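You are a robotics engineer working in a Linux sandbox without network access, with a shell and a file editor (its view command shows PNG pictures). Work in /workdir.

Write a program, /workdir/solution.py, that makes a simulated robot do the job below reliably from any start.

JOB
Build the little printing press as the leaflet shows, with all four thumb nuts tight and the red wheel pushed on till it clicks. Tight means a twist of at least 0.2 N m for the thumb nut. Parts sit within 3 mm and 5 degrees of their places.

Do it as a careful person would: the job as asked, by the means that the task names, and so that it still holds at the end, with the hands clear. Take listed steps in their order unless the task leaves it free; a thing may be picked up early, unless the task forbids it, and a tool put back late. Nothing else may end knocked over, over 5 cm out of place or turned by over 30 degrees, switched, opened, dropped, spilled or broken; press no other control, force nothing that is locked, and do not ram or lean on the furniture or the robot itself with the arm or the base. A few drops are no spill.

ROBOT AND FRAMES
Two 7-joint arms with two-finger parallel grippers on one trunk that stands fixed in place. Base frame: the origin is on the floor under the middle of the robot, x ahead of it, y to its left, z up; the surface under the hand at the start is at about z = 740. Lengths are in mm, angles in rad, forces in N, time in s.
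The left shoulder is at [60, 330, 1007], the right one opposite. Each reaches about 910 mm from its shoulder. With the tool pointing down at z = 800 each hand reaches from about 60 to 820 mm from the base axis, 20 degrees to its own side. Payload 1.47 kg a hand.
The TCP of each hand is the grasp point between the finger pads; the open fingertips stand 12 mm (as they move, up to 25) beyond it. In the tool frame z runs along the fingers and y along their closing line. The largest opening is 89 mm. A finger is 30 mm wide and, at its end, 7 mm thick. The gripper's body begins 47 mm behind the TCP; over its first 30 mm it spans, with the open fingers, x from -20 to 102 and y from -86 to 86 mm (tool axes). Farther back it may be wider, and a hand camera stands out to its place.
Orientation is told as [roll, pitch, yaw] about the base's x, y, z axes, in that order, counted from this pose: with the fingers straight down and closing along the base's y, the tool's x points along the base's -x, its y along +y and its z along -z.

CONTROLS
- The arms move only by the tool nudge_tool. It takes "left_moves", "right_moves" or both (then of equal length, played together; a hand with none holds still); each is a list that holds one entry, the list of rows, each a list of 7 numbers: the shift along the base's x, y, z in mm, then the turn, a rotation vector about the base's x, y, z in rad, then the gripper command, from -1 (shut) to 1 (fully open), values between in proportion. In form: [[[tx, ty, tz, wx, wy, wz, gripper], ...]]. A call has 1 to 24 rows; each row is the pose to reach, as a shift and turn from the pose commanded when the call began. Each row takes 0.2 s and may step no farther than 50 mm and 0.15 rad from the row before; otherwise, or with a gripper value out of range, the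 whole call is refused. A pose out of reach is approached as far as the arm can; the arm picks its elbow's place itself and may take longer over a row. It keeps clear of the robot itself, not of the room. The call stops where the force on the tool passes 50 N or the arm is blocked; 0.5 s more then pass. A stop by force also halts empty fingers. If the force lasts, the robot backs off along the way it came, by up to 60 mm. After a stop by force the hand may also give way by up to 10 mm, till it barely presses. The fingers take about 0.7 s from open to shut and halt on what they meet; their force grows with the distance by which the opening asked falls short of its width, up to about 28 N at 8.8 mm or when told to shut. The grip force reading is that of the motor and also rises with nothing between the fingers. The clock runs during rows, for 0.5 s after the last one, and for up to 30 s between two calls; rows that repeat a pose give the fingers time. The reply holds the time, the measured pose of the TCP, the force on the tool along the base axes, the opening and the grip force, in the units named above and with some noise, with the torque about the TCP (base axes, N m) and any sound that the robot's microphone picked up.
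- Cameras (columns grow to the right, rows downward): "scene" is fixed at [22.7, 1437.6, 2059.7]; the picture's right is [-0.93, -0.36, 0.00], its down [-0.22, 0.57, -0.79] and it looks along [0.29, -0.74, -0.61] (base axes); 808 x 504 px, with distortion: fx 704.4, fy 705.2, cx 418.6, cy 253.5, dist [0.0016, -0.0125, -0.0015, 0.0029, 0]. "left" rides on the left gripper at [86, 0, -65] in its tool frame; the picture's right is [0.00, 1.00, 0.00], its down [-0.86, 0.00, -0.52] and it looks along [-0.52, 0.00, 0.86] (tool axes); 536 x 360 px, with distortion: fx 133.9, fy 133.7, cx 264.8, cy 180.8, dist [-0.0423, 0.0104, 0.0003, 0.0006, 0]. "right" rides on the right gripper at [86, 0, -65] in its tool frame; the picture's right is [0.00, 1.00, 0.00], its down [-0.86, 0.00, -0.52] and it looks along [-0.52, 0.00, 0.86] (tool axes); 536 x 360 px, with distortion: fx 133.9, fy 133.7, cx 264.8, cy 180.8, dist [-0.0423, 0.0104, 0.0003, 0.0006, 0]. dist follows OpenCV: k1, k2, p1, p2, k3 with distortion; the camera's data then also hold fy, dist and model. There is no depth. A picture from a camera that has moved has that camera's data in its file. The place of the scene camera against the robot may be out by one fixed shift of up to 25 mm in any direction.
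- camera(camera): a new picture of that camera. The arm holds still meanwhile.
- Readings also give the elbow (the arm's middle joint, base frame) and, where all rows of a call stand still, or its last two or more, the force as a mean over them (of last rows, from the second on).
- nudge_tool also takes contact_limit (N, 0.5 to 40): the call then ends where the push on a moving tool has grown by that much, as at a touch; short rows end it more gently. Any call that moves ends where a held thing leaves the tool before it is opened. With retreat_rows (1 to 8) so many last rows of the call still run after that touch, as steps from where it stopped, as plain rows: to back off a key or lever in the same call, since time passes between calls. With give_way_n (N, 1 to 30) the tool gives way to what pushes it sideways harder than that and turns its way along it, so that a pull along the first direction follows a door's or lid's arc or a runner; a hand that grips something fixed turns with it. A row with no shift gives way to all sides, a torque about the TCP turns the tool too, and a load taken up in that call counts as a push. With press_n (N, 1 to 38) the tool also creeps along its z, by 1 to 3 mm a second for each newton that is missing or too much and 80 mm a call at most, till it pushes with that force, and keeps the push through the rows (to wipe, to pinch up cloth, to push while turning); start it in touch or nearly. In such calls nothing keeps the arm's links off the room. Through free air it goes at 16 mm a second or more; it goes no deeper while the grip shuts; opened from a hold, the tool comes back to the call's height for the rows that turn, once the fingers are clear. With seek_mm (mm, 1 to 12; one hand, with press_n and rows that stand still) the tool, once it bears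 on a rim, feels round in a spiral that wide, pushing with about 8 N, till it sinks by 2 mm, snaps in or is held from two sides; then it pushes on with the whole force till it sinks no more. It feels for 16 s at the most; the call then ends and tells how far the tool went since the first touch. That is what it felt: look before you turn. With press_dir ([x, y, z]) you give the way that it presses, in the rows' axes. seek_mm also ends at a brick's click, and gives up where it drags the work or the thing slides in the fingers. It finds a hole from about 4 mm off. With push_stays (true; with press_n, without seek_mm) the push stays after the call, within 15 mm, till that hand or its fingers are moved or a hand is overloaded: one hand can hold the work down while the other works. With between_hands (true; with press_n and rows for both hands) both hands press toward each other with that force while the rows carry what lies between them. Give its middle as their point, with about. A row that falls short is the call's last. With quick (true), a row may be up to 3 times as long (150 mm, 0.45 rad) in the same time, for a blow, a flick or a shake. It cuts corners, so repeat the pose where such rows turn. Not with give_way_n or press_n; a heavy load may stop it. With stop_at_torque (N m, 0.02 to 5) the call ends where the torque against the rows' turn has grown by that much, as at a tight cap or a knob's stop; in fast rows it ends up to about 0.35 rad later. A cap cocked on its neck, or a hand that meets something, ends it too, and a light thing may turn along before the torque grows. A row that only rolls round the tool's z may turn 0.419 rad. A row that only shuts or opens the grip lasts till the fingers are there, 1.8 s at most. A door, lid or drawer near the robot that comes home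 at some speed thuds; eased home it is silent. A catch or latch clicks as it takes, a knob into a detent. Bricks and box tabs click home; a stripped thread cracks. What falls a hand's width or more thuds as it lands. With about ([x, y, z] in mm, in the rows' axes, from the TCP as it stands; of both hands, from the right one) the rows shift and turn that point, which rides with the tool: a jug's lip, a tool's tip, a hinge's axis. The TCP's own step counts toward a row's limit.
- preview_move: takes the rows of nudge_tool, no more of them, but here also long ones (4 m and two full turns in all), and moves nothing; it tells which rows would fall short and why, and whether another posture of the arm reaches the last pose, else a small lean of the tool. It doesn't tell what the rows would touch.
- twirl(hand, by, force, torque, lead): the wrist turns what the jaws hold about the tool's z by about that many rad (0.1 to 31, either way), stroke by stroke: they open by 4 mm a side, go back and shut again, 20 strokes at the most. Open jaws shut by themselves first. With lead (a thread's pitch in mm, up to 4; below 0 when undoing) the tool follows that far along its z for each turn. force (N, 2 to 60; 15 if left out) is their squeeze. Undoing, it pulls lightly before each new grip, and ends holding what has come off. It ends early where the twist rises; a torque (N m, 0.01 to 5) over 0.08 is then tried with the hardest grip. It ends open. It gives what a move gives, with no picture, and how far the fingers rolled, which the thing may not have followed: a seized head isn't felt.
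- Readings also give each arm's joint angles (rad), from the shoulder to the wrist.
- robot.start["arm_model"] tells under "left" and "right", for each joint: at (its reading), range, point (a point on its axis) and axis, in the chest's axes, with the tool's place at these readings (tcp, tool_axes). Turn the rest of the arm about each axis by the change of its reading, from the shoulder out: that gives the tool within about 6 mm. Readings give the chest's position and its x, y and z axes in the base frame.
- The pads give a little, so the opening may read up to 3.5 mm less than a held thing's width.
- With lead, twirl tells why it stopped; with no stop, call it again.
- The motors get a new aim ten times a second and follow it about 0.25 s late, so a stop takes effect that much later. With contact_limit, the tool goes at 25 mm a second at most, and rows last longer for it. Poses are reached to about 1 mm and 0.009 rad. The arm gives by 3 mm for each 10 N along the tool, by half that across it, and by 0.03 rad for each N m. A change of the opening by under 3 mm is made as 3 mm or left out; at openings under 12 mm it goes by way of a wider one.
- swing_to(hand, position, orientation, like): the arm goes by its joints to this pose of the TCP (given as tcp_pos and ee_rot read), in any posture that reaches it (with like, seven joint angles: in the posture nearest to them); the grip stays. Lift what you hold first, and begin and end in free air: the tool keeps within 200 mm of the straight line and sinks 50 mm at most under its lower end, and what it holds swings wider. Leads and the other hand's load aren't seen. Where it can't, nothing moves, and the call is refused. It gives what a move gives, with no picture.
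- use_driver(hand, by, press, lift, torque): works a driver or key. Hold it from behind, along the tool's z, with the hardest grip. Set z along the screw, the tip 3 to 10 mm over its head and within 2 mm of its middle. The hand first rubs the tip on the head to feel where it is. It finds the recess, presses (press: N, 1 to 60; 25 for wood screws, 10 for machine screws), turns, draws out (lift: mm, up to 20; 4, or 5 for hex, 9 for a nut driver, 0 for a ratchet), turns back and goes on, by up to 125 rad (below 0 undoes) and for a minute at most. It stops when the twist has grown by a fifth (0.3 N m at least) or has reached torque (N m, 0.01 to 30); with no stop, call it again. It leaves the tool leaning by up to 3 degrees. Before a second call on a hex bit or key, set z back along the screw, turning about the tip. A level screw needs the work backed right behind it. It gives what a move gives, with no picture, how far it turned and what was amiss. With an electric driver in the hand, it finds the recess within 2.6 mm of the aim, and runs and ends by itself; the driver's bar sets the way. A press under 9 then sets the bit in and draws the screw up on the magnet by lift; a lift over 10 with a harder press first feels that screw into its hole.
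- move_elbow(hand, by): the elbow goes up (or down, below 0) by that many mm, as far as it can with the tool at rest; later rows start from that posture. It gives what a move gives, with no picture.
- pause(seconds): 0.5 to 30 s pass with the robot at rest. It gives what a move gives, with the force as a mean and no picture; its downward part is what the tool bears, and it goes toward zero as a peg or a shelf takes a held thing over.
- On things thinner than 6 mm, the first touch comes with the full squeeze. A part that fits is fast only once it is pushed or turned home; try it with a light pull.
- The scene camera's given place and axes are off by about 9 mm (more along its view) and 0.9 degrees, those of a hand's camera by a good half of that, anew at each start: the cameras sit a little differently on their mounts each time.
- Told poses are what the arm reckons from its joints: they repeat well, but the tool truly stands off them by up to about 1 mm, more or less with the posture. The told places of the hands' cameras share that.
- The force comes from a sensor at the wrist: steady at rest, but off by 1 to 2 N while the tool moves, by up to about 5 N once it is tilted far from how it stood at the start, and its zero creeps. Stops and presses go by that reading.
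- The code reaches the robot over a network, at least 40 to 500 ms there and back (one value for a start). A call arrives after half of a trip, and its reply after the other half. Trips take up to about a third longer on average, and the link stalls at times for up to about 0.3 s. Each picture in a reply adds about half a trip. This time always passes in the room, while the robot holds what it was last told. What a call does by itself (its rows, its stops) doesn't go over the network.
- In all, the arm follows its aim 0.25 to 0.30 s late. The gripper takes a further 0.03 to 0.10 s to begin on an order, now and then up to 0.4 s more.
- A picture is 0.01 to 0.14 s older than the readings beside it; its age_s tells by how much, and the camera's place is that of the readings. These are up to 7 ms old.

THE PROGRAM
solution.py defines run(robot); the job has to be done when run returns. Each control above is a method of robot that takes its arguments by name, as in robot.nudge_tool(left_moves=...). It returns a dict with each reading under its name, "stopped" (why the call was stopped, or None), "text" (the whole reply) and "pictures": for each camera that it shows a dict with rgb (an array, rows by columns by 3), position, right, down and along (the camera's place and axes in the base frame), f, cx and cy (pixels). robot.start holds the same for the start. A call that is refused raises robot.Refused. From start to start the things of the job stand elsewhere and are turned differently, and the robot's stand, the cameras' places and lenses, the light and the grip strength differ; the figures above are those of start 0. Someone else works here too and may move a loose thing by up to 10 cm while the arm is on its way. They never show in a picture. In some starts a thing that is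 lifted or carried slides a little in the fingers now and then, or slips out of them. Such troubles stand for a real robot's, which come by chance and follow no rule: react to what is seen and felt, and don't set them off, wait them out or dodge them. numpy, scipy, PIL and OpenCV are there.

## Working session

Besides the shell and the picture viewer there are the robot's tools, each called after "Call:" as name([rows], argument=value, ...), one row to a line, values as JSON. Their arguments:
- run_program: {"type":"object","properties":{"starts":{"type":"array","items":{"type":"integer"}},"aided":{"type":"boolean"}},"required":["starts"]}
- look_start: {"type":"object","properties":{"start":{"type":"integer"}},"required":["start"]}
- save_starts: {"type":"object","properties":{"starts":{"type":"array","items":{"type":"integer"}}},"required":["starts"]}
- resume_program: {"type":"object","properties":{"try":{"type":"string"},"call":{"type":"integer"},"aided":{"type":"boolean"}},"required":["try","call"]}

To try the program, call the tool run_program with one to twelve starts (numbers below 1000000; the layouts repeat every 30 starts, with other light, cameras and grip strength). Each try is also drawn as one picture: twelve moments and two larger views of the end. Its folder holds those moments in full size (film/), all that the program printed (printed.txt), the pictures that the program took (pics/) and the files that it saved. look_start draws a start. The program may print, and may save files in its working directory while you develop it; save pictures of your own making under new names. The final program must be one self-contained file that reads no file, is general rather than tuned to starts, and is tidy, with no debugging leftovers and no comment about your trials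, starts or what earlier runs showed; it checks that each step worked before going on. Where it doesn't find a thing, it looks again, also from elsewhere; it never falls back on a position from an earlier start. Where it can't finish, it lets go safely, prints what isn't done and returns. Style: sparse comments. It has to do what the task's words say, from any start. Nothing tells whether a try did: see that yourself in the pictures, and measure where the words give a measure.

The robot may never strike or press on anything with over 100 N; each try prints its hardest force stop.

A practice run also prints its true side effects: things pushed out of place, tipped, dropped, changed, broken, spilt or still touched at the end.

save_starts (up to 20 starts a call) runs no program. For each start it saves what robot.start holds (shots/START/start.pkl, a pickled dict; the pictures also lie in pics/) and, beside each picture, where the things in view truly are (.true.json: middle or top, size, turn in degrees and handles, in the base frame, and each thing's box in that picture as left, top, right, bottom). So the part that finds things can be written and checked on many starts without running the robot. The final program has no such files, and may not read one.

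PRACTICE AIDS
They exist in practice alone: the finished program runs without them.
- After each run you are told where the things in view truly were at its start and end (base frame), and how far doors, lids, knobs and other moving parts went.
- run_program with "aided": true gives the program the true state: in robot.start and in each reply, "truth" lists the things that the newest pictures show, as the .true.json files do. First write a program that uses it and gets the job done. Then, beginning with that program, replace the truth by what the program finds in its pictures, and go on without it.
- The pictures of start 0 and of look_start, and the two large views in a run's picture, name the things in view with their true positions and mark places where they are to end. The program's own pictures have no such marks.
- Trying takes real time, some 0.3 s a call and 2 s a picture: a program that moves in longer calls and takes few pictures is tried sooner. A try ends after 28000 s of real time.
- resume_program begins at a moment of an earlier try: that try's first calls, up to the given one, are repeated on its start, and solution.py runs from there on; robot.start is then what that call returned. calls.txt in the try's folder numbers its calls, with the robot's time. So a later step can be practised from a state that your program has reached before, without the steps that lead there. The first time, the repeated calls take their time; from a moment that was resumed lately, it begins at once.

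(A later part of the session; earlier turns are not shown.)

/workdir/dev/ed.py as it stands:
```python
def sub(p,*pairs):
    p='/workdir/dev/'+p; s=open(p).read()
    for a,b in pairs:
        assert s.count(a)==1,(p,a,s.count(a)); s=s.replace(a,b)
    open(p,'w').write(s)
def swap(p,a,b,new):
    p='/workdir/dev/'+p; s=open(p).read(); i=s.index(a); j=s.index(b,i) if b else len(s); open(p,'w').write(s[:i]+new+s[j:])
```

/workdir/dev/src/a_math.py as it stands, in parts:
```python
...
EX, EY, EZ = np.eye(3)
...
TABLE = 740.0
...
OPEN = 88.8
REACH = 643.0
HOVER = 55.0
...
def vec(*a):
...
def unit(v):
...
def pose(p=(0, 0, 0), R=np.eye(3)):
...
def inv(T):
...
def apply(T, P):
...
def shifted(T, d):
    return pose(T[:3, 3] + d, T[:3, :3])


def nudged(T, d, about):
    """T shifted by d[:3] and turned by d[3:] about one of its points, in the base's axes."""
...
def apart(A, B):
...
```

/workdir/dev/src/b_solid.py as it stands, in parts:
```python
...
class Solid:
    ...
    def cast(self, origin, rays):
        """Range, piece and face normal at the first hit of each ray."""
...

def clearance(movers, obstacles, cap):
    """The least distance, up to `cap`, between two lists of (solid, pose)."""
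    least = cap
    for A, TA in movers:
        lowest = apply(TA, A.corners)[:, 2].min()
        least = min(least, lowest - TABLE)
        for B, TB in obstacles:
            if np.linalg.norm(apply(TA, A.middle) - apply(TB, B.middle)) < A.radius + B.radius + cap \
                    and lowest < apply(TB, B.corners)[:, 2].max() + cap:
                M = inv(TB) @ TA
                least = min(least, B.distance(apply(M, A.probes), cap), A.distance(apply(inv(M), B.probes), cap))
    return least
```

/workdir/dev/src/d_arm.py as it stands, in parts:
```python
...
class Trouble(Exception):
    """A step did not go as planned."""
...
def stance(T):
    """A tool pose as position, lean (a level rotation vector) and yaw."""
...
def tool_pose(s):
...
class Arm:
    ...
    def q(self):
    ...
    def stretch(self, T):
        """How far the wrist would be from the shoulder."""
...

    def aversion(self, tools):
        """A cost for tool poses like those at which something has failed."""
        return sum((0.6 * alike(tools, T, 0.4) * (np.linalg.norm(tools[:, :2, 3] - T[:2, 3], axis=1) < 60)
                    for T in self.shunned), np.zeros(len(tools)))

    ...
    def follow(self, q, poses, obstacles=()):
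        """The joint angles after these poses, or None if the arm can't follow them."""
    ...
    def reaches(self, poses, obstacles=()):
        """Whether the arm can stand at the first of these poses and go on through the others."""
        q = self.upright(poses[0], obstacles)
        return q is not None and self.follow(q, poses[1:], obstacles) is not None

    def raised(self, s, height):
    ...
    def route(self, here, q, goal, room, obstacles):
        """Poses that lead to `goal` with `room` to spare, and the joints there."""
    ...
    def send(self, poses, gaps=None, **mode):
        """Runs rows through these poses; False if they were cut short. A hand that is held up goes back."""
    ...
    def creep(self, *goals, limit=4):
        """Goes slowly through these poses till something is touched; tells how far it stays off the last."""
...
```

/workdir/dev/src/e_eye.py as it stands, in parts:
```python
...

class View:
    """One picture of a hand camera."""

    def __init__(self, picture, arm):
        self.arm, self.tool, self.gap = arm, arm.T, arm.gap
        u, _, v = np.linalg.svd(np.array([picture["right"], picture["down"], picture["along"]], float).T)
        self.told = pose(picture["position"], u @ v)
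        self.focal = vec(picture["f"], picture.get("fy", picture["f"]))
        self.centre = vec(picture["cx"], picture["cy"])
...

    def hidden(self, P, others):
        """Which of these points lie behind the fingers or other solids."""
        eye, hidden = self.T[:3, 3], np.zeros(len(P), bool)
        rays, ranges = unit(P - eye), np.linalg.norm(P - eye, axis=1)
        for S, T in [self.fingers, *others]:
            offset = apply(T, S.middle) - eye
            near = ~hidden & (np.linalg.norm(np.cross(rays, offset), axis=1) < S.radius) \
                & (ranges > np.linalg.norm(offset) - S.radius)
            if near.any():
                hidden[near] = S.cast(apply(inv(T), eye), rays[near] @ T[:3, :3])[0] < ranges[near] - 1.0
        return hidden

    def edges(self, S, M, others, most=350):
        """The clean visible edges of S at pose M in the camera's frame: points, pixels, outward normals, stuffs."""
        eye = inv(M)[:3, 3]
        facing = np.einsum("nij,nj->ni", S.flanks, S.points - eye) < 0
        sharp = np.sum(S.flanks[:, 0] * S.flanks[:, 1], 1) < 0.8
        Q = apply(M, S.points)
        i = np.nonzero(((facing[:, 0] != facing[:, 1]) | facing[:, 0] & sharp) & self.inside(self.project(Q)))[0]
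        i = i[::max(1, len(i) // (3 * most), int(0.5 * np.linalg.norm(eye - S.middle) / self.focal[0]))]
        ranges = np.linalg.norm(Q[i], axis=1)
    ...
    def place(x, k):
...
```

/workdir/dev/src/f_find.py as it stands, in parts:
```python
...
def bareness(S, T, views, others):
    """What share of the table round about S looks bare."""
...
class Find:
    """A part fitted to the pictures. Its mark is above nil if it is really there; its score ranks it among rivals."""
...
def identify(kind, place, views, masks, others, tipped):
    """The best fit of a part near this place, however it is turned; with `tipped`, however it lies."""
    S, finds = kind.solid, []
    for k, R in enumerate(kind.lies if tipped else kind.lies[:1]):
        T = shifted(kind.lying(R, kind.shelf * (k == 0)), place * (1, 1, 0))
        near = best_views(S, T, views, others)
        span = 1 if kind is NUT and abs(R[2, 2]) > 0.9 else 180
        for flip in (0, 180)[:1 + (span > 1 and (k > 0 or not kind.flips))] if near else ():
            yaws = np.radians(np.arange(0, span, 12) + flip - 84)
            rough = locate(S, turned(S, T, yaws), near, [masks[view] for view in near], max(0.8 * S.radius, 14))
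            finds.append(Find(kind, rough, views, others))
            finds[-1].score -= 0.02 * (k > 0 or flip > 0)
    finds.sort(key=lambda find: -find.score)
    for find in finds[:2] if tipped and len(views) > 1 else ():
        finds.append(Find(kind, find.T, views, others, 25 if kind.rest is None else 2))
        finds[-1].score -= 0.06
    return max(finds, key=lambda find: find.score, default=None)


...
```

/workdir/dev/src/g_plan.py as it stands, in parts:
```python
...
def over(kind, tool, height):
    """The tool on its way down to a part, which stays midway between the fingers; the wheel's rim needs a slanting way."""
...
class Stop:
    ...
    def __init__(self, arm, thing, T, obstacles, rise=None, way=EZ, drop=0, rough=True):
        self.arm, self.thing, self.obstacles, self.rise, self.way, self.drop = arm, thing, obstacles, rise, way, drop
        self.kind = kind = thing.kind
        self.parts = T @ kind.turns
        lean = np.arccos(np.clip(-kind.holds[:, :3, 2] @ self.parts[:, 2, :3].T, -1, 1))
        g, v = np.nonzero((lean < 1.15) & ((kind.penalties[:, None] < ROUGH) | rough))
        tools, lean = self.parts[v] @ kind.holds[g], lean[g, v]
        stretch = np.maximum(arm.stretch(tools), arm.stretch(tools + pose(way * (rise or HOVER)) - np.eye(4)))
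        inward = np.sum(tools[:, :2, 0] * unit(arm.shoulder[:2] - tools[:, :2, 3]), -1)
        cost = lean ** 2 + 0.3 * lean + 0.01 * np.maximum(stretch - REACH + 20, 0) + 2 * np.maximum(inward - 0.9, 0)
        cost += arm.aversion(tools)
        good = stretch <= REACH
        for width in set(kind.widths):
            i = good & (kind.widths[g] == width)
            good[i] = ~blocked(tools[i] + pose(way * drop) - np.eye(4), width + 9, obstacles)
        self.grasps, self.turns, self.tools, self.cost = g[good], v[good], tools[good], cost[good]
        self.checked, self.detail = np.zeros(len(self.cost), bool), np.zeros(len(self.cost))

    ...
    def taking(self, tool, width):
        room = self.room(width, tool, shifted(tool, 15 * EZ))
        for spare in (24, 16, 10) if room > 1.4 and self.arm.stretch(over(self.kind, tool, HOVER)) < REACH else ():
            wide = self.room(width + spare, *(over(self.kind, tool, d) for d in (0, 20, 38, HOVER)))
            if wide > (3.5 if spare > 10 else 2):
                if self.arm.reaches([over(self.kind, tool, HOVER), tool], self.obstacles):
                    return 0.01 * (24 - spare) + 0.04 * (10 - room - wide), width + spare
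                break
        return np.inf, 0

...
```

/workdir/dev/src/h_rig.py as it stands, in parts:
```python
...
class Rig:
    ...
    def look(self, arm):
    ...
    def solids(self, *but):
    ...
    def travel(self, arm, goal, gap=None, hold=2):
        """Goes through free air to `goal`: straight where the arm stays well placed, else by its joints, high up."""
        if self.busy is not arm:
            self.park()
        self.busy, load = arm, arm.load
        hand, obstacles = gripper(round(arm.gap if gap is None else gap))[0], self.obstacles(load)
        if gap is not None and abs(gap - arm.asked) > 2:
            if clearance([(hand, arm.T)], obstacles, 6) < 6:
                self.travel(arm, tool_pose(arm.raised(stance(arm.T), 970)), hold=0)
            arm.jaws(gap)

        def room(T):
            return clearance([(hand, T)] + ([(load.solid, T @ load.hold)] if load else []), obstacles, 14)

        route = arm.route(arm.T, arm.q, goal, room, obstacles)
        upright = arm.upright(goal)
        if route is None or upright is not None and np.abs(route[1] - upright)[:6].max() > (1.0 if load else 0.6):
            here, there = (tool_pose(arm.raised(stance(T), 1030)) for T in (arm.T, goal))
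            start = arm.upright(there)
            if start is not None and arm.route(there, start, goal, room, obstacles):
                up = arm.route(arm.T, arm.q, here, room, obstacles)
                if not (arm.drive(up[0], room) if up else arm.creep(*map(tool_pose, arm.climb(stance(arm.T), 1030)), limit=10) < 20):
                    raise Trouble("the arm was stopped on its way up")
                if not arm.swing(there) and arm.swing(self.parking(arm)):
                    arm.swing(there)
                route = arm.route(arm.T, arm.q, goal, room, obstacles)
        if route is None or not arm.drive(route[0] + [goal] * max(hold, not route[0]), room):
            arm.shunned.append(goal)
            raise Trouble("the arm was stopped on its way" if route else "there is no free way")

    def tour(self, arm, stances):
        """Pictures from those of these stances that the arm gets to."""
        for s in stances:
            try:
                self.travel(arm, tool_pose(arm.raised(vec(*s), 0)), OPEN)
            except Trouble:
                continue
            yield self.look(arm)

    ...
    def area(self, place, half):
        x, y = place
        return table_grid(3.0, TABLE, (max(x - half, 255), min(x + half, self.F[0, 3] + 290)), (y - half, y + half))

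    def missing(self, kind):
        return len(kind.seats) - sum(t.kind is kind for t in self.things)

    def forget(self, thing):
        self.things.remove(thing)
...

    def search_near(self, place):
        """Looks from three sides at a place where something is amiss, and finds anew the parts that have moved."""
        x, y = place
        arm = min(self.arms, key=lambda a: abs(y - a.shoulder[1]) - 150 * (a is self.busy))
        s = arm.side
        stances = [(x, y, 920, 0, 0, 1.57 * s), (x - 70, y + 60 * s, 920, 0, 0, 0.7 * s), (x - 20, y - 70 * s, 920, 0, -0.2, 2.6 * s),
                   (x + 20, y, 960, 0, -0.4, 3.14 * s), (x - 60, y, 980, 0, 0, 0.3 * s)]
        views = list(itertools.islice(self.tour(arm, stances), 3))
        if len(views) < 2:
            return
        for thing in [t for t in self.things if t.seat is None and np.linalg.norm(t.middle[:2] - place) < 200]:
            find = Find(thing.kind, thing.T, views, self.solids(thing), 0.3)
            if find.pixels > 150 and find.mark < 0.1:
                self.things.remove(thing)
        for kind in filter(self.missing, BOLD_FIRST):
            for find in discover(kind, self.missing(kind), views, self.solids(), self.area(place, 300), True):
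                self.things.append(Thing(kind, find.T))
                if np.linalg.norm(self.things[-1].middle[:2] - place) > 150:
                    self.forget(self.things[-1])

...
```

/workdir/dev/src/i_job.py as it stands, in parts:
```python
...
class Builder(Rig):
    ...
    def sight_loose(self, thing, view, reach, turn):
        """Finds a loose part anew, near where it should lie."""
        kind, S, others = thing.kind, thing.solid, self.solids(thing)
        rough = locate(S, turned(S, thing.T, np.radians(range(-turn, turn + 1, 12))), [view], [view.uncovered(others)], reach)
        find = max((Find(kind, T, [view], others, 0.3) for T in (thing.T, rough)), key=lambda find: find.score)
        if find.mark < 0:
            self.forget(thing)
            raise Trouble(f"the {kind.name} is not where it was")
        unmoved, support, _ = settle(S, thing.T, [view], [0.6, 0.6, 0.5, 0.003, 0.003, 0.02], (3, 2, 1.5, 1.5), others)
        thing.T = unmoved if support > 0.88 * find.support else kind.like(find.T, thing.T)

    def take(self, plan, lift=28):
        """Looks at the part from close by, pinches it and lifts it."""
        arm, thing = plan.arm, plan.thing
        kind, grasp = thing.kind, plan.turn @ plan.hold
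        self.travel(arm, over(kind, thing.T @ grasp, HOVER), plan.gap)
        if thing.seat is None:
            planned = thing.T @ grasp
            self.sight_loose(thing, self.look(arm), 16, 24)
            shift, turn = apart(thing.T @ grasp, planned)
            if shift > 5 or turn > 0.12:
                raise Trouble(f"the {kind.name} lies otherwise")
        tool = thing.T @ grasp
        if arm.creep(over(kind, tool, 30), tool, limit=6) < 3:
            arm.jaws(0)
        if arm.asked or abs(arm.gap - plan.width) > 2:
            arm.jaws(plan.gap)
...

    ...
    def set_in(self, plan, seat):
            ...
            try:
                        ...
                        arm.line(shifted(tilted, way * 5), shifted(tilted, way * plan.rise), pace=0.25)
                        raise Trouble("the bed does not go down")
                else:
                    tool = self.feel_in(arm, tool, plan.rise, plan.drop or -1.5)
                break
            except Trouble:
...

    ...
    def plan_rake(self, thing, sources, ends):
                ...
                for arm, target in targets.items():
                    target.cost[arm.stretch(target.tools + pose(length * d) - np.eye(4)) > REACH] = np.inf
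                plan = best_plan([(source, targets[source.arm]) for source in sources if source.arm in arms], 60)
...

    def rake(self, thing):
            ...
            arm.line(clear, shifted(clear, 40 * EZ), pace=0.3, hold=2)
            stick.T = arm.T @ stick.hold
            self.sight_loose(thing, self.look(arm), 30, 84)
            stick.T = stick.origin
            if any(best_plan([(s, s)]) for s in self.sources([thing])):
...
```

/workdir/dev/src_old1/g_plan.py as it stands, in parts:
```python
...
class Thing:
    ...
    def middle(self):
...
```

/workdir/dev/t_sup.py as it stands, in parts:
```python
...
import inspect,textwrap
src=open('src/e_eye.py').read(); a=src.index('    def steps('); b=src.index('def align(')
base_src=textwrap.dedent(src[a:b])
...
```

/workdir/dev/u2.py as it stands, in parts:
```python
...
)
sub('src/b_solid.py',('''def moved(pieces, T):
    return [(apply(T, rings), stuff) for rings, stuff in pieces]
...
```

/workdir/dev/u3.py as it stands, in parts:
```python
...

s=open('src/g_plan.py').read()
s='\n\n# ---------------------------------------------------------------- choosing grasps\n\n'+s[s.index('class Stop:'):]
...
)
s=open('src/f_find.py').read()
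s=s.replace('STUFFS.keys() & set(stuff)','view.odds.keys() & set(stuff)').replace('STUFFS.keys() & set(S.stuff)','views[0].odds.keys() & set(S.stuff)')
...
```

View /workdir/pics/a.png

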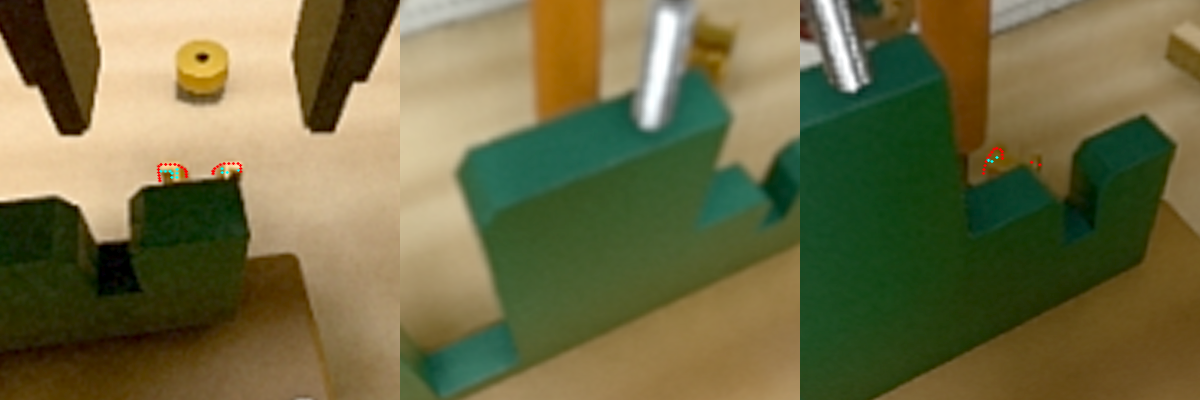

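```bash
cd /workdir/runs; ls | tr '\n' ' ' | cut -c1-1500; echo; for d in 0[12]*_start*; do [ -f $d/log.txt ] && grep -H -B3 -A2 "slipped" $d/log.txt | grep -E "slipped|forget|set_in|take|set_down|creep" | cut -c1-150; done | head -70
```

```text
003_start3 004_start0 005_start0 006_start0 007_start18 008_start20 009_start0 009_start1 010_start0 011_start12 011_start17 011_start18 011_start2 011_start22 011_start28 011_start4 011_start5 011_start7 011_start9 012_start0 013_start0 014_start0 015_start0 016_start0 017_start0 018_start0 019_start12 019_start2 019_start22 019_start9 020_start33 020_start46 020_start53 020_start57 021_start30 021_start32 021_start42 022_start30 022_start31 022_start36 022_start42 022_start48 022_start58 023_start31 024_start31 025_start31 

019_start2/log.txt-  88    204     creep [-0.5 -0.6  0.1] [ 0.1 -0.2  0. ] 
019_start2/log.txt:  90    207     !! Trouble the guide roller slipped
019_start2/log.txt-  90    207 forget guide roller@[698. 158. 785.]
019_start2/log.txt-  96    217   set_in <left guide roller@[702. 208. 757.] w18 gap42 d0 [  0.   5. 175.]->[-12.  -5.   0.]> 0
019_start2/log.txt:  97    219     !! Trouble the guide roller slipped
019_start2/log.txt-  97    219 forget guide roller@[701. 205. 871.]
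019_start2/log.txt- 141    313   set_in <right guide roller@[ 301. -169.  749.] w18 gap42 d0 [-2. 10. 10.]->[ -0. -10. 180.]> 1
019_start2/log.txt: 142    315     !! Trouble the guide roller slipped
019_start2/log.txt- 142    315 forget guide roller@[ 300. -169.  893.]
019_start2/log.txt- 227    486   set_in <right white bearing@[ 513. -468.  753.] w18.7 gap43 d19 [  0.   0. -82.]->[ -0.   0. -90.]> 0
019_start2/log.txt: 228    488     !! Trouble the white bearing slipped
019_start2/log.txt- 228    488 forget white bearing@[ 514. -466.  917.]
019_start2/log.txt- 319    668     creep [-0.3  0.1 -0. ] [ 0.1 -0.3 -0.1] 
019_start2/log.txt- 321    671   set_in <right bridge@[ 503. -560.  753.] w20 gap44 d0 [ -0.  -0. 137.]->[ -0.   0. -90.]> 0
019_start2/log.txt: 323    681     !! Trouble the bridge slipped
019_start2/log.txt- 323    681 set_down right
019_start2/log.txt- 619   1581     creep [-0.3  0.   0.3] [-0.1 -0.3  0.2] 
019_start2/log.txt: 621   1584     !! Trouble the thumb nut slipped
019_start2/log.txt- 621   1584 forget thumb nut@[448. 110. 776.]
019_start22/log.txt- 305    770     creep [-0.1 -0.1  0. ] [ 0.  -0.2 -0.4] 
019_start22/log.txt: 307    772     !! Trouble the thumb nut slipped
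019_start22/log.txt- 307    772 forget thumb nut@[531.  70. 776.]
020_start53/log.txt-  65    146 take <left thumb nut@[507.  21. 748.] w24.8 gap49 d49 [-0. -0. -0.]->[-0. -0. -0.]>
020_start53/log.txt-  70    161   creep [-0.5 -1.3  0.1] [0.4 0.3 0.3] 
020_start53/log.txt:  72    164   !! Trouble the thumb nut slipped
020_start53/log.txt:  72    164 !! the thumb nut slipped
020_start53/log.txt-  72    164 take <right bronze bearing@[ 644. -508.  750.] w18.7 gap43 d43 [   0.   -0. -102.]->[   0.   -0. -102.]>
020_start57/log.txt- 155    314   creep [-0.5 -0.1 -0.4] [ 0.1  0.2 -0.4] 
020_start57/log.txt: 157    317   !! Trouble the bridge slipped
020_start57/log.txt: 157    317 !! the bridge slipped
020_start57/log.txt- 157    317 take <right bridge@[460. -14. 753.] w20 gap44 d44 [  -0.   -0. -150.]->[  -0.   -0. -150.]>
021_start32/log.txt-  36     74   set_down right
021_start32/log.txt:  37     76     !! Trouble the white bearing slipped
021_start32/log.txt-  37     76 forget white bearing@[ 789. -295.  849.]
021_start32/log.txt- 243    482   take <right bridge@[ 428. -290.  753.] w20 gap44 d0 [   0.    0. -179.]->[  0.   0. -90.]>
021_start32/log.txt- 248    492     creep [ 0.5 -0.2  0.8] [-0.4  0.1  0.1] 
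021_start32/log.txt: 250    495     !! Trouble the bridge slipped
021_start32/log.txt- 250    495 forget bridge@[ 428. -291.  780.]
021_start32/log.txt- 483   1221   set_in <right thumb nut@[449. 111. 748.] w24.8 gap49 d0 [ -0.   0. -77.]->[  0.   0. 120.]> 3
021_start32/log.txt: 484   1223     !! Trouble the thumb nut slipped
021_start32/log.txt- 484   1223 forget thumb nut@[449. 110. 931.]
021_start42/log.txt- 598    989   set_down right
021_start42/log.txt: 600    998     !! Trouble the white bearing slipped
021_start42/log.txt- 600    998 forget white bearing@[ 677. -272.  888.]
021_start42/log.txt-1018   1597   set_down right
021_start42/log.txt:1019   1601     !! Trouble the white bearing slipped
021_start42/log.txt-1019   1601 forget white bearing@[ 512. -283.  905.]
022_start30/log.txt- 343    732   set_down right
022_start30/log.txt: 344    736     !! Trouble the white bearing slipped
022_start30/log.txt- 344    736 forget white bearing@[ 373. -360.  874.]
022_start58/log.txt- 188    417   take <right bed@[ 856. -514.  764.] w12 gap36 d0 [-31.   3. -84.]->[  0. -30.   0.]>
022_start58/log.txt- 192    425     creep [ 0.7 -0.3 -0.2] [0.  0.3 0.5] 
022_start58/log.txt: 194    428     !! Trouble the bed slipped
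022_start58/log.txt- 194    428 forget bed@[ 857. -515.  792.]
```

```bash
cd /workdir/dev; export OMP_NUM_THREADS=1 OPENBLAS_NUM_THREADS=1
python - <<'E'
from ed import *
swap('src/e_eye.py',"    def hidden(self, P, others):","    def edges(self",'''    def hidden(self, P, others):
        return screened(self.T[:3, 3], P, [self.fingers, *others])

''')
sub('src/e_eye.py',("class View:",'''def screened(eye, P, solids):
    """Which of these points lie behind these solids."""
    hidden, rays, ranges = np.zeros(len(P), bool), unit(P - eye), np.linalg.norm(P - eye, axis=1)
    for S, T in solids:
        offset = apply(T, S.middle) - eye
        near = ~hidden & (np.linalg.norm(np.cross(rays, offset), axis=1) < S.radius) & (ranges > np.linalg.norm(offset) - S.radius)
        if near.any():
            hidden[near] = S.cast(apply(inv(T), eye), rays[near] @ T[:3, :3])[0] < ranges[near] - 1.0
    return hidden


def showing(thing, tool, others):
    """The share of a part that the hand's camera would see from this tool pose."""
    P = apply(thing.T, thing.solid.probes[::len(thing.solid.probes) // 25])
    return 1 - screened(apply(tool, CAMERA), P, others).mean()


class View:'''))
sub('src/a_math.py',("PINE = ","CAMERA = (86, 0, -65)\nPINE = "))
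sub('src/g_plan.py',("""        for spare in (24, 16, 10) if room > 1.4 and self.arm.stretch(over(self.kind, tool, HOVER)) < REACH else ():""",
"""        hover = over(self.kind, tool, HOVER)
        for spare in (24, 16, 10) if room > 1.4 and self.arm.stretch(hover) < REACH else ():"""),
("""                if self.arm.reaches([over(self.kind, tool, HOVER), tool], self.obstacles):
                    return 0.01 * (24 - spare) + 0.04 * (10 - room - wide), width + spare""",
"""                if self.arm.reaches([hover, tool], self.obstacles):
                    unseen = max(0.8 - showing(Thing(self.kind, self.parts[0]), hover, self.obstacles), 0)
                    return 0.01 * (24 - spare) + 0.04 * (10 - room - wide) + 0.6 * unseen, width + spare"""))
sub('src/h_rig.py',("""                self.travel(arm, tool_pose(arm.raised(vec(*s), 0)), OPEN)""","""                self.travel(arm, tool_pose(arm.raised(vec(*s), 0)), None if arm.load else OPEN)"""),
("""    def search_near(self, place):""",'''    def vantages(self, arm, place):
        (x, y), s, z = place, arm.side, 1000 if arm.load else 920
        return [arm.raised(vec(*v), 0) for v in (
            (x, y, z, 0, 0, 1.57 * s), (x - 70, y + 60 * s, z, 0, 0, 0.7 * s), (x - 20, y - 70 * s, z, 0, -0.2, 2.6 * s),
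            (x + 20, y, z + 40, 0, -0.4, 3.14 * s), (x - 60, y, z + 60, 0, 0, 0.3 * s), (x - 20, y, z, 0, -0.4, -1.57 * s))]

    def view_of(self, thing, arm, tool, gap=None):
        """A picture of a loose part from this tool pose or, if it is hidden from there, from a better one."""
        others = self.solids(thing, arm.load)
        share = showing(thing, tool, others)
        if share < 0.5:
            shares = [(min(showing(thing, tool_pose(s), others), 0.8), s) for s in self.vantages(arm, thing.middle[:2])]
            for view in self.tour(arm, [s for better, s in sorted(shares, key=lambda pair: -pair[0]) if better > share + 0.15]):
                return view
        self.travel(arm, tool, gap)
        return self.look(arm)

    def search_near(self, place):'''),
("""        x, y = place
        arm = min(self.arms, key=lambda a: abs(y - a.shoulder[1]) - 150 * (a is self.busy))
        s = arm.side
        stances = [(x, y, 920, 0, 0, 1.57 * s), (x - 70, y + 60 * s, 920, 0, 0, 0.7 * s), (x - 20, y - 70 * s, 920, 0, -0.2, 2.6 * s),
                   (x + 20, y, 960, 0, -0.4, 3.14 * s), (x - 60, y, 980, 0, 0, 0.3 * s)]
        views = list(itertools.islice(self.tour(arm, stances), 3))
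""","""        arm = min(self.arms, key=lambda a: abs(place[1] - a.shoulder[1]) - 150 * (a is self.busy))
        views = list(itertools.islice(self.tour(arm, self.vantages(arm, place)), 3))
"""))
sub('src/i_job.py',("""        self.travel(arm, over(kind, thing.T @ grasp, HOVER), plan.gap)
        if thing.seat is None:
            planned = thing.T @ grasp
            self.sight_loose(thing, self.look(arm), 16, 24)
""","""        if thing.seat is None:
            planned = thing.T @ grasp
            self.sight_loose(thing, self.view_of(thing, arm, over(kind, planned, HOVER), plan.gap), 16, 24)
"""),
("""        tool = thing.T @ grasp
        if arm.creep(""","""        tool = thing.T @ grasp
        if self.busy is not arm or arm.asked != plan.gap or apart(arm.T, over(kind, tool, HOVER))[0] > 7:
            self.travel(arm, over(kind, tool, HOVER), plan.gap)
        if arm.creep("""),
("""            stick.T = arm.T @ stick.hold
            self.sight_loose(thing, self.look(arm), 30, 84)
""","""            view = self.view_of(thing, arm, arm.T)
            stick.T = arm.T @ stick.hold
            self.sight_loose(thing, view, 30, 84)
"""),
("""        if find.mark < 0:
            self.forget(thing)
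""","""        if find.pixels < 60:
            return
        if find.mark < 0:
            self.forget(thing)
"""))
sub('src/f_find.py',("""        finds.append(Find(kind, find.T, views, others, 25 if kind.rest is None else 2))
        finds[-1].score -= 0.06
""","""        leaning = Find(kind, find.T, views, others, 25 if kind.rest is None else 2)
        leaning.score -= 0.06
        if kind.rest or clearance([(S, shifted(leaning.T, 9 * EZ))], others, 8) < 8:
            finds.append(leaning)
"""))
E
grep -n "asked" src/*.py | cut -c1-170
```

```text
src/d_arm.py:51:        self.asked, self.load, self.mount, self.shunned = OPEN, None, np.eye(4), []
src/d_arm.py:180:        gaps = np.broadcast_to(self.asked if gaps is None else gaps, len(poses))
src/d_arm.py:191:                self.nudge(way[::-1], [self.asked] * count)
src/d_arm.py:200:        self.asked = float(gaps[len(rows) - 1])
src/g_plan.py:25:    """All ways for one arm to stand at a part, to take it or to leave it; checked as they are asked for."""
src/h_rig.py:49:        if gap is not None and abs(gap - arm.asked) > 2:
src/i_job.py:92:        if self.busy is not arm or arm.asked != plan.gap or apart(arm.T, over(kind, tool, HOVER))[0] > 7:
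src/i_job.py:96:        if arm.asked or abs(arm.gap - plan.width) > 2:
src/i_job.py:283:            elif arm.asked == 0 and arm.gap > 4:
```

```bash
cd /workdir/dev; export OMP_NUM_THREADS=1 OPENBLAS_NUM_THREADS=1
python - <<'E'
from ed import *
sub('src/b_solid.py',("def clearance(movers, obstacles, cap):","def clearance(movers, obstacles, cap, floor=TABLE):"),("least = min(least, lowest - TABLE)","least = min(least, lowest - floor)"))
sub('src/f_find.py',("if kind.rest or clearance([(S, shifted(leaning.T, 9 * EZ))], others, 8) < 8:","if clearance([(S, leaning.T)], others, 4, 0) < 4 or bareness(S, leaning.T, leaning.views, others) < 0.7:"))
sub('src/i_job.py',("arm.asked != plan.gap or","abs(arm.asked - plan.gap) > 2 or"))
E
(python sim.py "range(0,60,2)" 0.15 > o0.txt 2>&1 &  python sim.py "range(1,60,2)" 0.15 > o1.txt 2>&1; wait); cat o0.txt o1.txt | grep -v " ok .*troubles 0" | cut -c1-250
```

```text
Still running in the background as job /tmp/bash_jobs.1000/34cace6a994c (pid 7136).
```

```bash
cd /workdir/runs; for d in 022_start3* 022_start4* 021_*; do echo == $d; awk '/set_in.* bed@/{p=1} /mount top/{p=0} p' $d/log.txt | cut -c1-140 | head -14; done
```

```text
== 022_start30
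 195    472   set_in <right bed@[ 709. -418.  766.] w12 gap36 d0 [   0.   -0. -176.]->[ -0.   0. 180.]> 0
 197    477     load 0.45 [ 2.6 -0.3  6.  -1.2  0.4  0.4] truth-est [-0.8 -0.5 -1.4]
 197    477     frame [ 0.9 -0.4  0.2]
 202    490     creep [ 0.  -0.9  4.7] [ 0.   0.  -0.2] STOP
 204    492     creep [-0.7  0.8  5.4] [0.8 0.5 0.1] STOP
 206    496     creep [-0.6 -0.4 -0.4] [ 1.9  0.2 -0.2] 
 207    498     creep [0.3 0.2 0.9] [ 0.2 -0.6  2.2] 
 210    502 frame [ 0.8 -0.1 -0.2]
 210    502 gauge [-0.2  0.7  2.8] 0.5 2.7 truth-est [-0.5 -0.9  3.1]
== 022_start31
 175    405   set_in <right bed@[ 747. -502.  766.] w12 gap36 d0 [  -0.   -0. -172.]->[   0.   -0. -180.]> 0
 177    410     load 0.52 [ 0.6 -0.5 -0.6  0.1  0.6 -0.1] truth-est [-0.7  0.   0.7]
 177    410     frame [ 0.4 -0.3  0.1]
 182    422     creep [ 0.5 -0.7 -0. ] [ 0.   0.1 -0.1] 
 183    424     creep [-0.9  0.1  1.3] [ 0.4 -0.3  1.1] 
 186    428 frame [ 0.5 -0.5 -0.3]
 186    428 gauge [-1.8 -0.6 -2.2] 0.51 2.5 truth-est [-0.2 -1.4  0.1]
== 022_start36
 181    388   set_in <right bed@[ 611. -780.  750.] w12 gap36 d0 [ 0.  0. -0.]->[   0.    0. -180.]> 0
 184    398     load 0.61 [ 0.6 -0.5  1.1 -0.3  0.3  0.1] truth-est [-0.  -0.9  0.7]
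 184    398     frame [0.5 0.5 0.2]
 188    406     creep [ 0.8  0.5 42.6] [0.  0.  1.2] STOP
 190    408     creep [-0.3 -0.4 42.5] [-0.2  0.1  1.6] STOP
 192    414     creep [-0.5  0.3 -0.2] [0.1 0.  0.1] 
 193    416     creep [ 1.  -0.2  0.8] [-0.9 -0.4  1.3] 
 196    419 frame [0.4 0.4 0.2]
 196    419 gauge [ 0.1  1.3 -2.1] 0.54 2.7 truth-est [ 0.8 -0.3  0. ]
== 022_start42
== 022_start48
 267    609   set_in <right bed@[ 749. -342.  766.] w12 gap36 d0 [  0.  -0. 163.]->[  0.   0. 180.]> 0
 269    614     load 0.69 [ 0.4  0.1 -0.1 -0.1  0.2  0.1] truth-est [ 1.3  0.4 -0.2]
 269    614     frame [ 0.3 -0.  -0.1]
 274    626     creep [0.3 0.5 0.1] [ 0.  -0.3 -0.2] 
 275    629     creep [ 0.1 -0.3  1.1] [-0.8  0.   1.3] 
 278    632 frame [ 0.2 -0.3 -0.1]
 278    632 gauge [ 0.1 -0.1 -1. ] 0.59 2.6 truth-est [ 0.7 -0.8  0. ]
== 021_start30
== 021_start32
 167    345   set_in <right bed@[ 730. -489.  766.] w12 gap36 d0 [   0.   -0. -175.]->[   0.    0. -180.]> 0
 169    350     load 0.7 [ 0.1  0.2 -0.5  0.3  0.3 -0.1] truth-est [ 0.2 -0.5  0. ]
 169    350     frame [-0.1 -0.1 -0. ]
 174    360     creep [ 0.4 -0.3  0. ] [-0.2 -0.2  0.2] 
 175    362     creep [0.  0.7 2.2] [-0.8  0.2  4.4] 
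 178    366 frame [ 0.2 -0.3 -0. ]
 178    366 gauge [-1.1 -0.5 -2.1] 0.59 2.8 truth-est [-0.2 -0.7  0. ]
== 021_start42
 134    277   set_in <right bed@[ 810. -399.  767.] w12 gap36 d0 [ -0. -15. 180.]->[ -0. -15. 180.]> 0
 136    282     load 0.64 [-1.4  0.1  5.9  1.8 -0.1 -0.1] truth-est [0.1 0.7 0.5]
 136    282     frame [0.1 0.  0.1]
 141    293     creep [0.1 0.4 4.2] [0.2 0.1 0.7] STOP
 143    296     creep [-0.7  0.2  4.9] [-0.9  0.5  0.5] STOP
 145    299     creep [ 0.6 -0.2  0.6] [ 0.9 -0.3  0.3] 
 146    301     creep [-0.2  0.4  1.1] [1.1 1.2 2. ] 
 149    304 frame [0.1 0.1 0.8]
 149    304 gauge [-1.5 -1.4  0.8] 0.63 2.5 truth-est [-1.3  0.8  3. ]
```

```bash
cd /workdir/dev; cat /tmp/bash_jobs.1000/34cace6a994c/stdout | head -70; cat o0.txt o1.txt | grep -c " ok "
```

```text
12 STUCK no drive roller can be taken drive roller cpu 6 takes 4 swings 4 troubles 13 stroke 0 dri0@[133.  77.]
      !! no drive roller can be taken | set_down wheel
      !! no drive roller can be taken | set_down wheel
      !! no drive roller can be taken | set_down wheel
18 STUCK the white bearing can't be pushed home white bearing cpu 60 takes 47 swings 20 troubles 12 stroke 0 thu2@[189.  78.] thu0@[182. 125.] bro1@[-171. -320.] bro3@[-322. -248.] bro0@[-343. -221.] bro0@[-318. -148.] whi2@[-231. -132.] whi2@[-154. 
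      !! there is no free way | set_down thumb nut
      !! there is no free way | set_down thumb nut
      !! there is no free way | set_down thumb nut
24 STUCK no bed can be taken bed cpu 7 takes 10 swings 4 troubles 13 stroke 0 bro2@[-181. -181.] dri0@[-138.  242.] dri0@[-128.  208.] dri0@[-160.  246.] bed0@[130.  -8.]
      !! no bed can be taken | take bed
      !! no bed can be taken | take bed
      !! no bed can be taken | take bed
34 STUCK no thumb nut can be taken thumb nut cpu 41 takes 21 swings 10 troubles 14 stroke 18 bed0@[ 134. -386.] whi0@[-118. -270.] thu2@[-91.  75.]
      !! no thumb nut can be taken | tighten
      !! no thumb nut can be taken | tighten
      !! no thumb nut can be taken | tighten
17 STUCK the arm was stopped on its way up bridge cpu 24 takes 28 swings 9 troubles 13 stroke 0 bed0@[  58. -271.] bri2@[-124. -227.]
      UNREACHABLE [440.21 -27.51 856.92   0.54  -0.27  -0.47] take bridge
      !! the arm was stopped on its way up | take bridge
      UNREACHABLE [440.21 -27.51 858.32   0.54  -0.27  -0.47] take bridge
      !! the arm was stopped on its way up | take bridge
      UNREACHABLE [440.21 -27.51 856.91   0.54  -0.27  -0.47] take bridge
      !! the arm was stopped on its way up | take bridge
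21 STUCK no guide roller can be taken guide roller cpu 12 takes 11 swings 5 troubles 12 stroke 0 bro3@[ 142. -201.] bro0@[-139.  122.] gui0@[173. 336.] gui0@[188. 369.] whe3@[231. 315.]
      !! no guide roller can be taken | set_down wheel
      !! no guide roller can be taken | set_down wheel
      !! no guide roller can be taken | set_down wheel
35 STUCK no bed can be taken bed cpu 7 takes 7 swings 5 troubles 13 stroke 0 bed0@[  72. -266.]
      !! no bed can be taken | take bed
      !! no bed can be taken | take bed
      !! no bed can be taken | take bed
37 STUCK no thumb nut can be taken thumb nut cpu 44 takes 25 swings 6 troubles 13 stroke 19 bro0@[173. -40.] bro1@[-229.   94.] bro2@[-146. -396.] bro2@[-185. -385.] whi2@[-167.   73.] thu1@[-27. 147.]
      !! no thumb nut can be taken | take thumb nut
      !! no thumb nut can be taken | take thumb nut
      !! no thumb nut can be taken | take thumb nut
52
```

```bash
cd /workdir/dev; export OMP_NUM_THREADS=1 OPENBLAS_NUM_THREADS=1
python - <<'E'
from ed import *
sub('src/i_job.py',("""                        raise Trouble("the bed does not go down")
""","""                        raise Trouble("the bed does not go down")
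                    # A slight wag lets the far end drop between the walls.
                    arm.send([nudged(arm.T, np.r_[0, 0, 0, a * EZ], np.zeros(3)) for a in np.repeat([0.013, -0.013, 0], 3)])
"""))
E
python t_r.py 17 0.15 | cut -c1-900; python t_r.py 18 0.15 | cut -c1-900
```

```text
['UNREACHABLE [440.21 -27.51 856.92   0.54  -0.27  -0.47] take bridge', '!! the arm was stopped on its way up | take bridge'] [650. -50. 740.] right here [440.21 -27.51 854.06   0.54  -0.27  -0.47] goal [ 360.   -470.   1030.      0.     -0.     -1.57] stretch 296.23771056331384 371.30670121883315 q [0.38 0.07 0.33 2.46 1.34 0.21 3.03]
upright goal [-0.44 -0.51  0.    2.33 -0.    1.31 -2.01] there [ 360.   -470.   1030.      0.     -0.     -1.57] [-0.44 -0.51  0.    2.33 -0.    1.31 -2.01] up False down True
here [(14, 296, True), (14, 297, False), (14, 299, False), (14, 302, True), (14, 305, True), (14, 308, True), (14, 312, True), (14, 317, True), (14, 322, True), (14, 328, True), (14, 334, True), (14, 340, True), (14, 347, True), (14, 351, True)]
goal []
[('bridge', array([430.,  10., 750.])), ('thumb nut', array([488., 403., 747.])), ('thumb nut', array([469., 289., 747.])), ('thumb nut', array([ 428., -118.,  747.])), ('thumb nut', array([501., 126., 747.])), ('wheel', array([794., 137., 798.]))]
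[[-3.05 -2.02 -3.05 -0.05 -3.05 -1.66 -3.05]
 [ 3.05  2.06  3.05  3.16  3.05  3.11  3.05]]
['!! there is no free way | set_down thumb nut'] [650.   0. 740.] left here [820.94 124.13 802.97  -0.07  -0.33   2.23] goal [351.11  34.82 787.68  -0.25  -1.05   3.08] stretch 635.6886840086447 221.6742161455896 q [ 0.17  1.18  0.22  0.8  -0.27  0.85 -0.54]
upright goal [ 1.35  0.73  0.    2.66  1.02 -1.2   0.4 ] there [ 351.11   34.82 1030.     -0.25   -1.05    3.08] [ 1.04 -0.62  0.    2.73 -1.44  0.7   2.02] up True down False
here [(np.float64(11.8), 635, True), (14, 636, True), (14, 636, True), (14, 637, True), (14, 639, True), (14, 640, True), (14, 641, True), (14, 641, True), (14, 640, True), (14, 639, True), (14, 639, True), (14, 639, True), (14, 639, True), (14, 639, True), (14, 639, True), (14, 639, True), (14, 639, True), (14, 638, True), (14, 638, True), (14, 638, True), (14, 639, True)]
goal [(14, 218, True), (14, 213, False), (14, 208, False), (14, 203, False), (14, 200, False), (14, 197, False), (14, 194, False), (14, 193, False), (14, 192, False), (14, 192, False), (14, 193, False), (14, 195, False), (14, 197, False), (14, 201, False), (14, 205, True), (14, 210, True), (14, 215, True), (14, 218, True)]
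[('bronze bearing', array([ 606., -217.,  750.])), ('white bearing', array([ 454., -167.,  753.])), ('bridge', array([430., 240., 753.])), ('bronze bearing', array([ 506., -374.,  750.])), ('white bearing', array([ 485., -243.,  753.])), ('bridge', array([471., -82., 753.])), ('drive roller', array([662., 198., 766.])), ('top roller', array([677., 273., 768.])), ('guide roller', array([679., 340., 757.])), ('guide roller', array([680., 390., 757.])), ('bed', array([ 750., -342.,  767.])), ('thumb nut', array([769.,  -3., 747.])), ('thumb nut', array([464.,  96., 747.])), ('thumb nut', array([504., 417., 747.])), ('wheel', array([804., 208., 798.])), ('thumb nut', array([827., 124., 752.]))]
[[-3.05 -2.02 -3.05 -0.05 -3.05 -1.66 -3.05]
 [ 3.05  2.06  3.05  3.16  3.05  3.11  3.05]]
```

```bash
cd /workdir/dev; export OMP_NUM_THREADS=1 OPENBLAS_NUM_THREADS=1
python - <<'E'
from ed import *
sub('src/d_arm.py',("        return q is not None and self.follow(q, poses[1:], obstacles) is not None",
"        end = None if q is None else self.follow(q, poses[1:], obstacles)\n        return end is not None and max(abs(q[6]), abs(end[6])) < 2.85"),
("""    def aversion(self, tools):""",'''    def spans(self, tools):
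        """Which of these tool poses are neither too far nor, as the hand rises from them, too near."""
        stretches = [self.stretch(shifted(tools, h * EZ)) for h in (0, 60, 120, 180)]
        return (stretches[0] <= REACH) & (np.min(stretches, 0) > 222)

    def aversion(self, tools):'''))
sub('src/a_math.py',("    return pose(T[:3, 3] + d, T[:3, :3])","    return T + pose(d) - np.eye(4)"))
sub('src/g_plan.py',("arm.stretch(tools + pose(way * (rise or HOVER)) - np.eye(4))","arm.stretch(shifted(tools, way * (rise or HOVER)))"),
("good = stretch <= REACH","good = (stretch <= REACH) & arm.spans(tools)"),("tools[i] + pose(way * drop) - np.eye(4)","shifted(tools[i], way * drop)"))
sub('src/i_job.py',("arm.stretch(target.tools + pose(length * d) - np.eye(4))","arm.stretch(shifted(target.tools, length * d))"))
sub('src/h_rig.py',("""                up = arm.route(arm.T, arm.q, here, room, obstacles)
""","""                up = arm.route(arm.T, arm.q, here, room, obstacles) \\
                    or arm.route(arm.T, arm.q, tool_pose(arm.raised(stance(here) * (1, 1, 1, 0, 0, 1), 0)), room, obstacles)
"""))
E
(python sim.py "range(0,30,2)" > o0.txt 2>&1 &  python sim.py "range(1,30,2)" > o1.txt 2>&1; wait); cat o0.txt o1.txt | grep -v " ok .*troubles 0"; python build.py xlog.py
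```

```text
1970 lines
```

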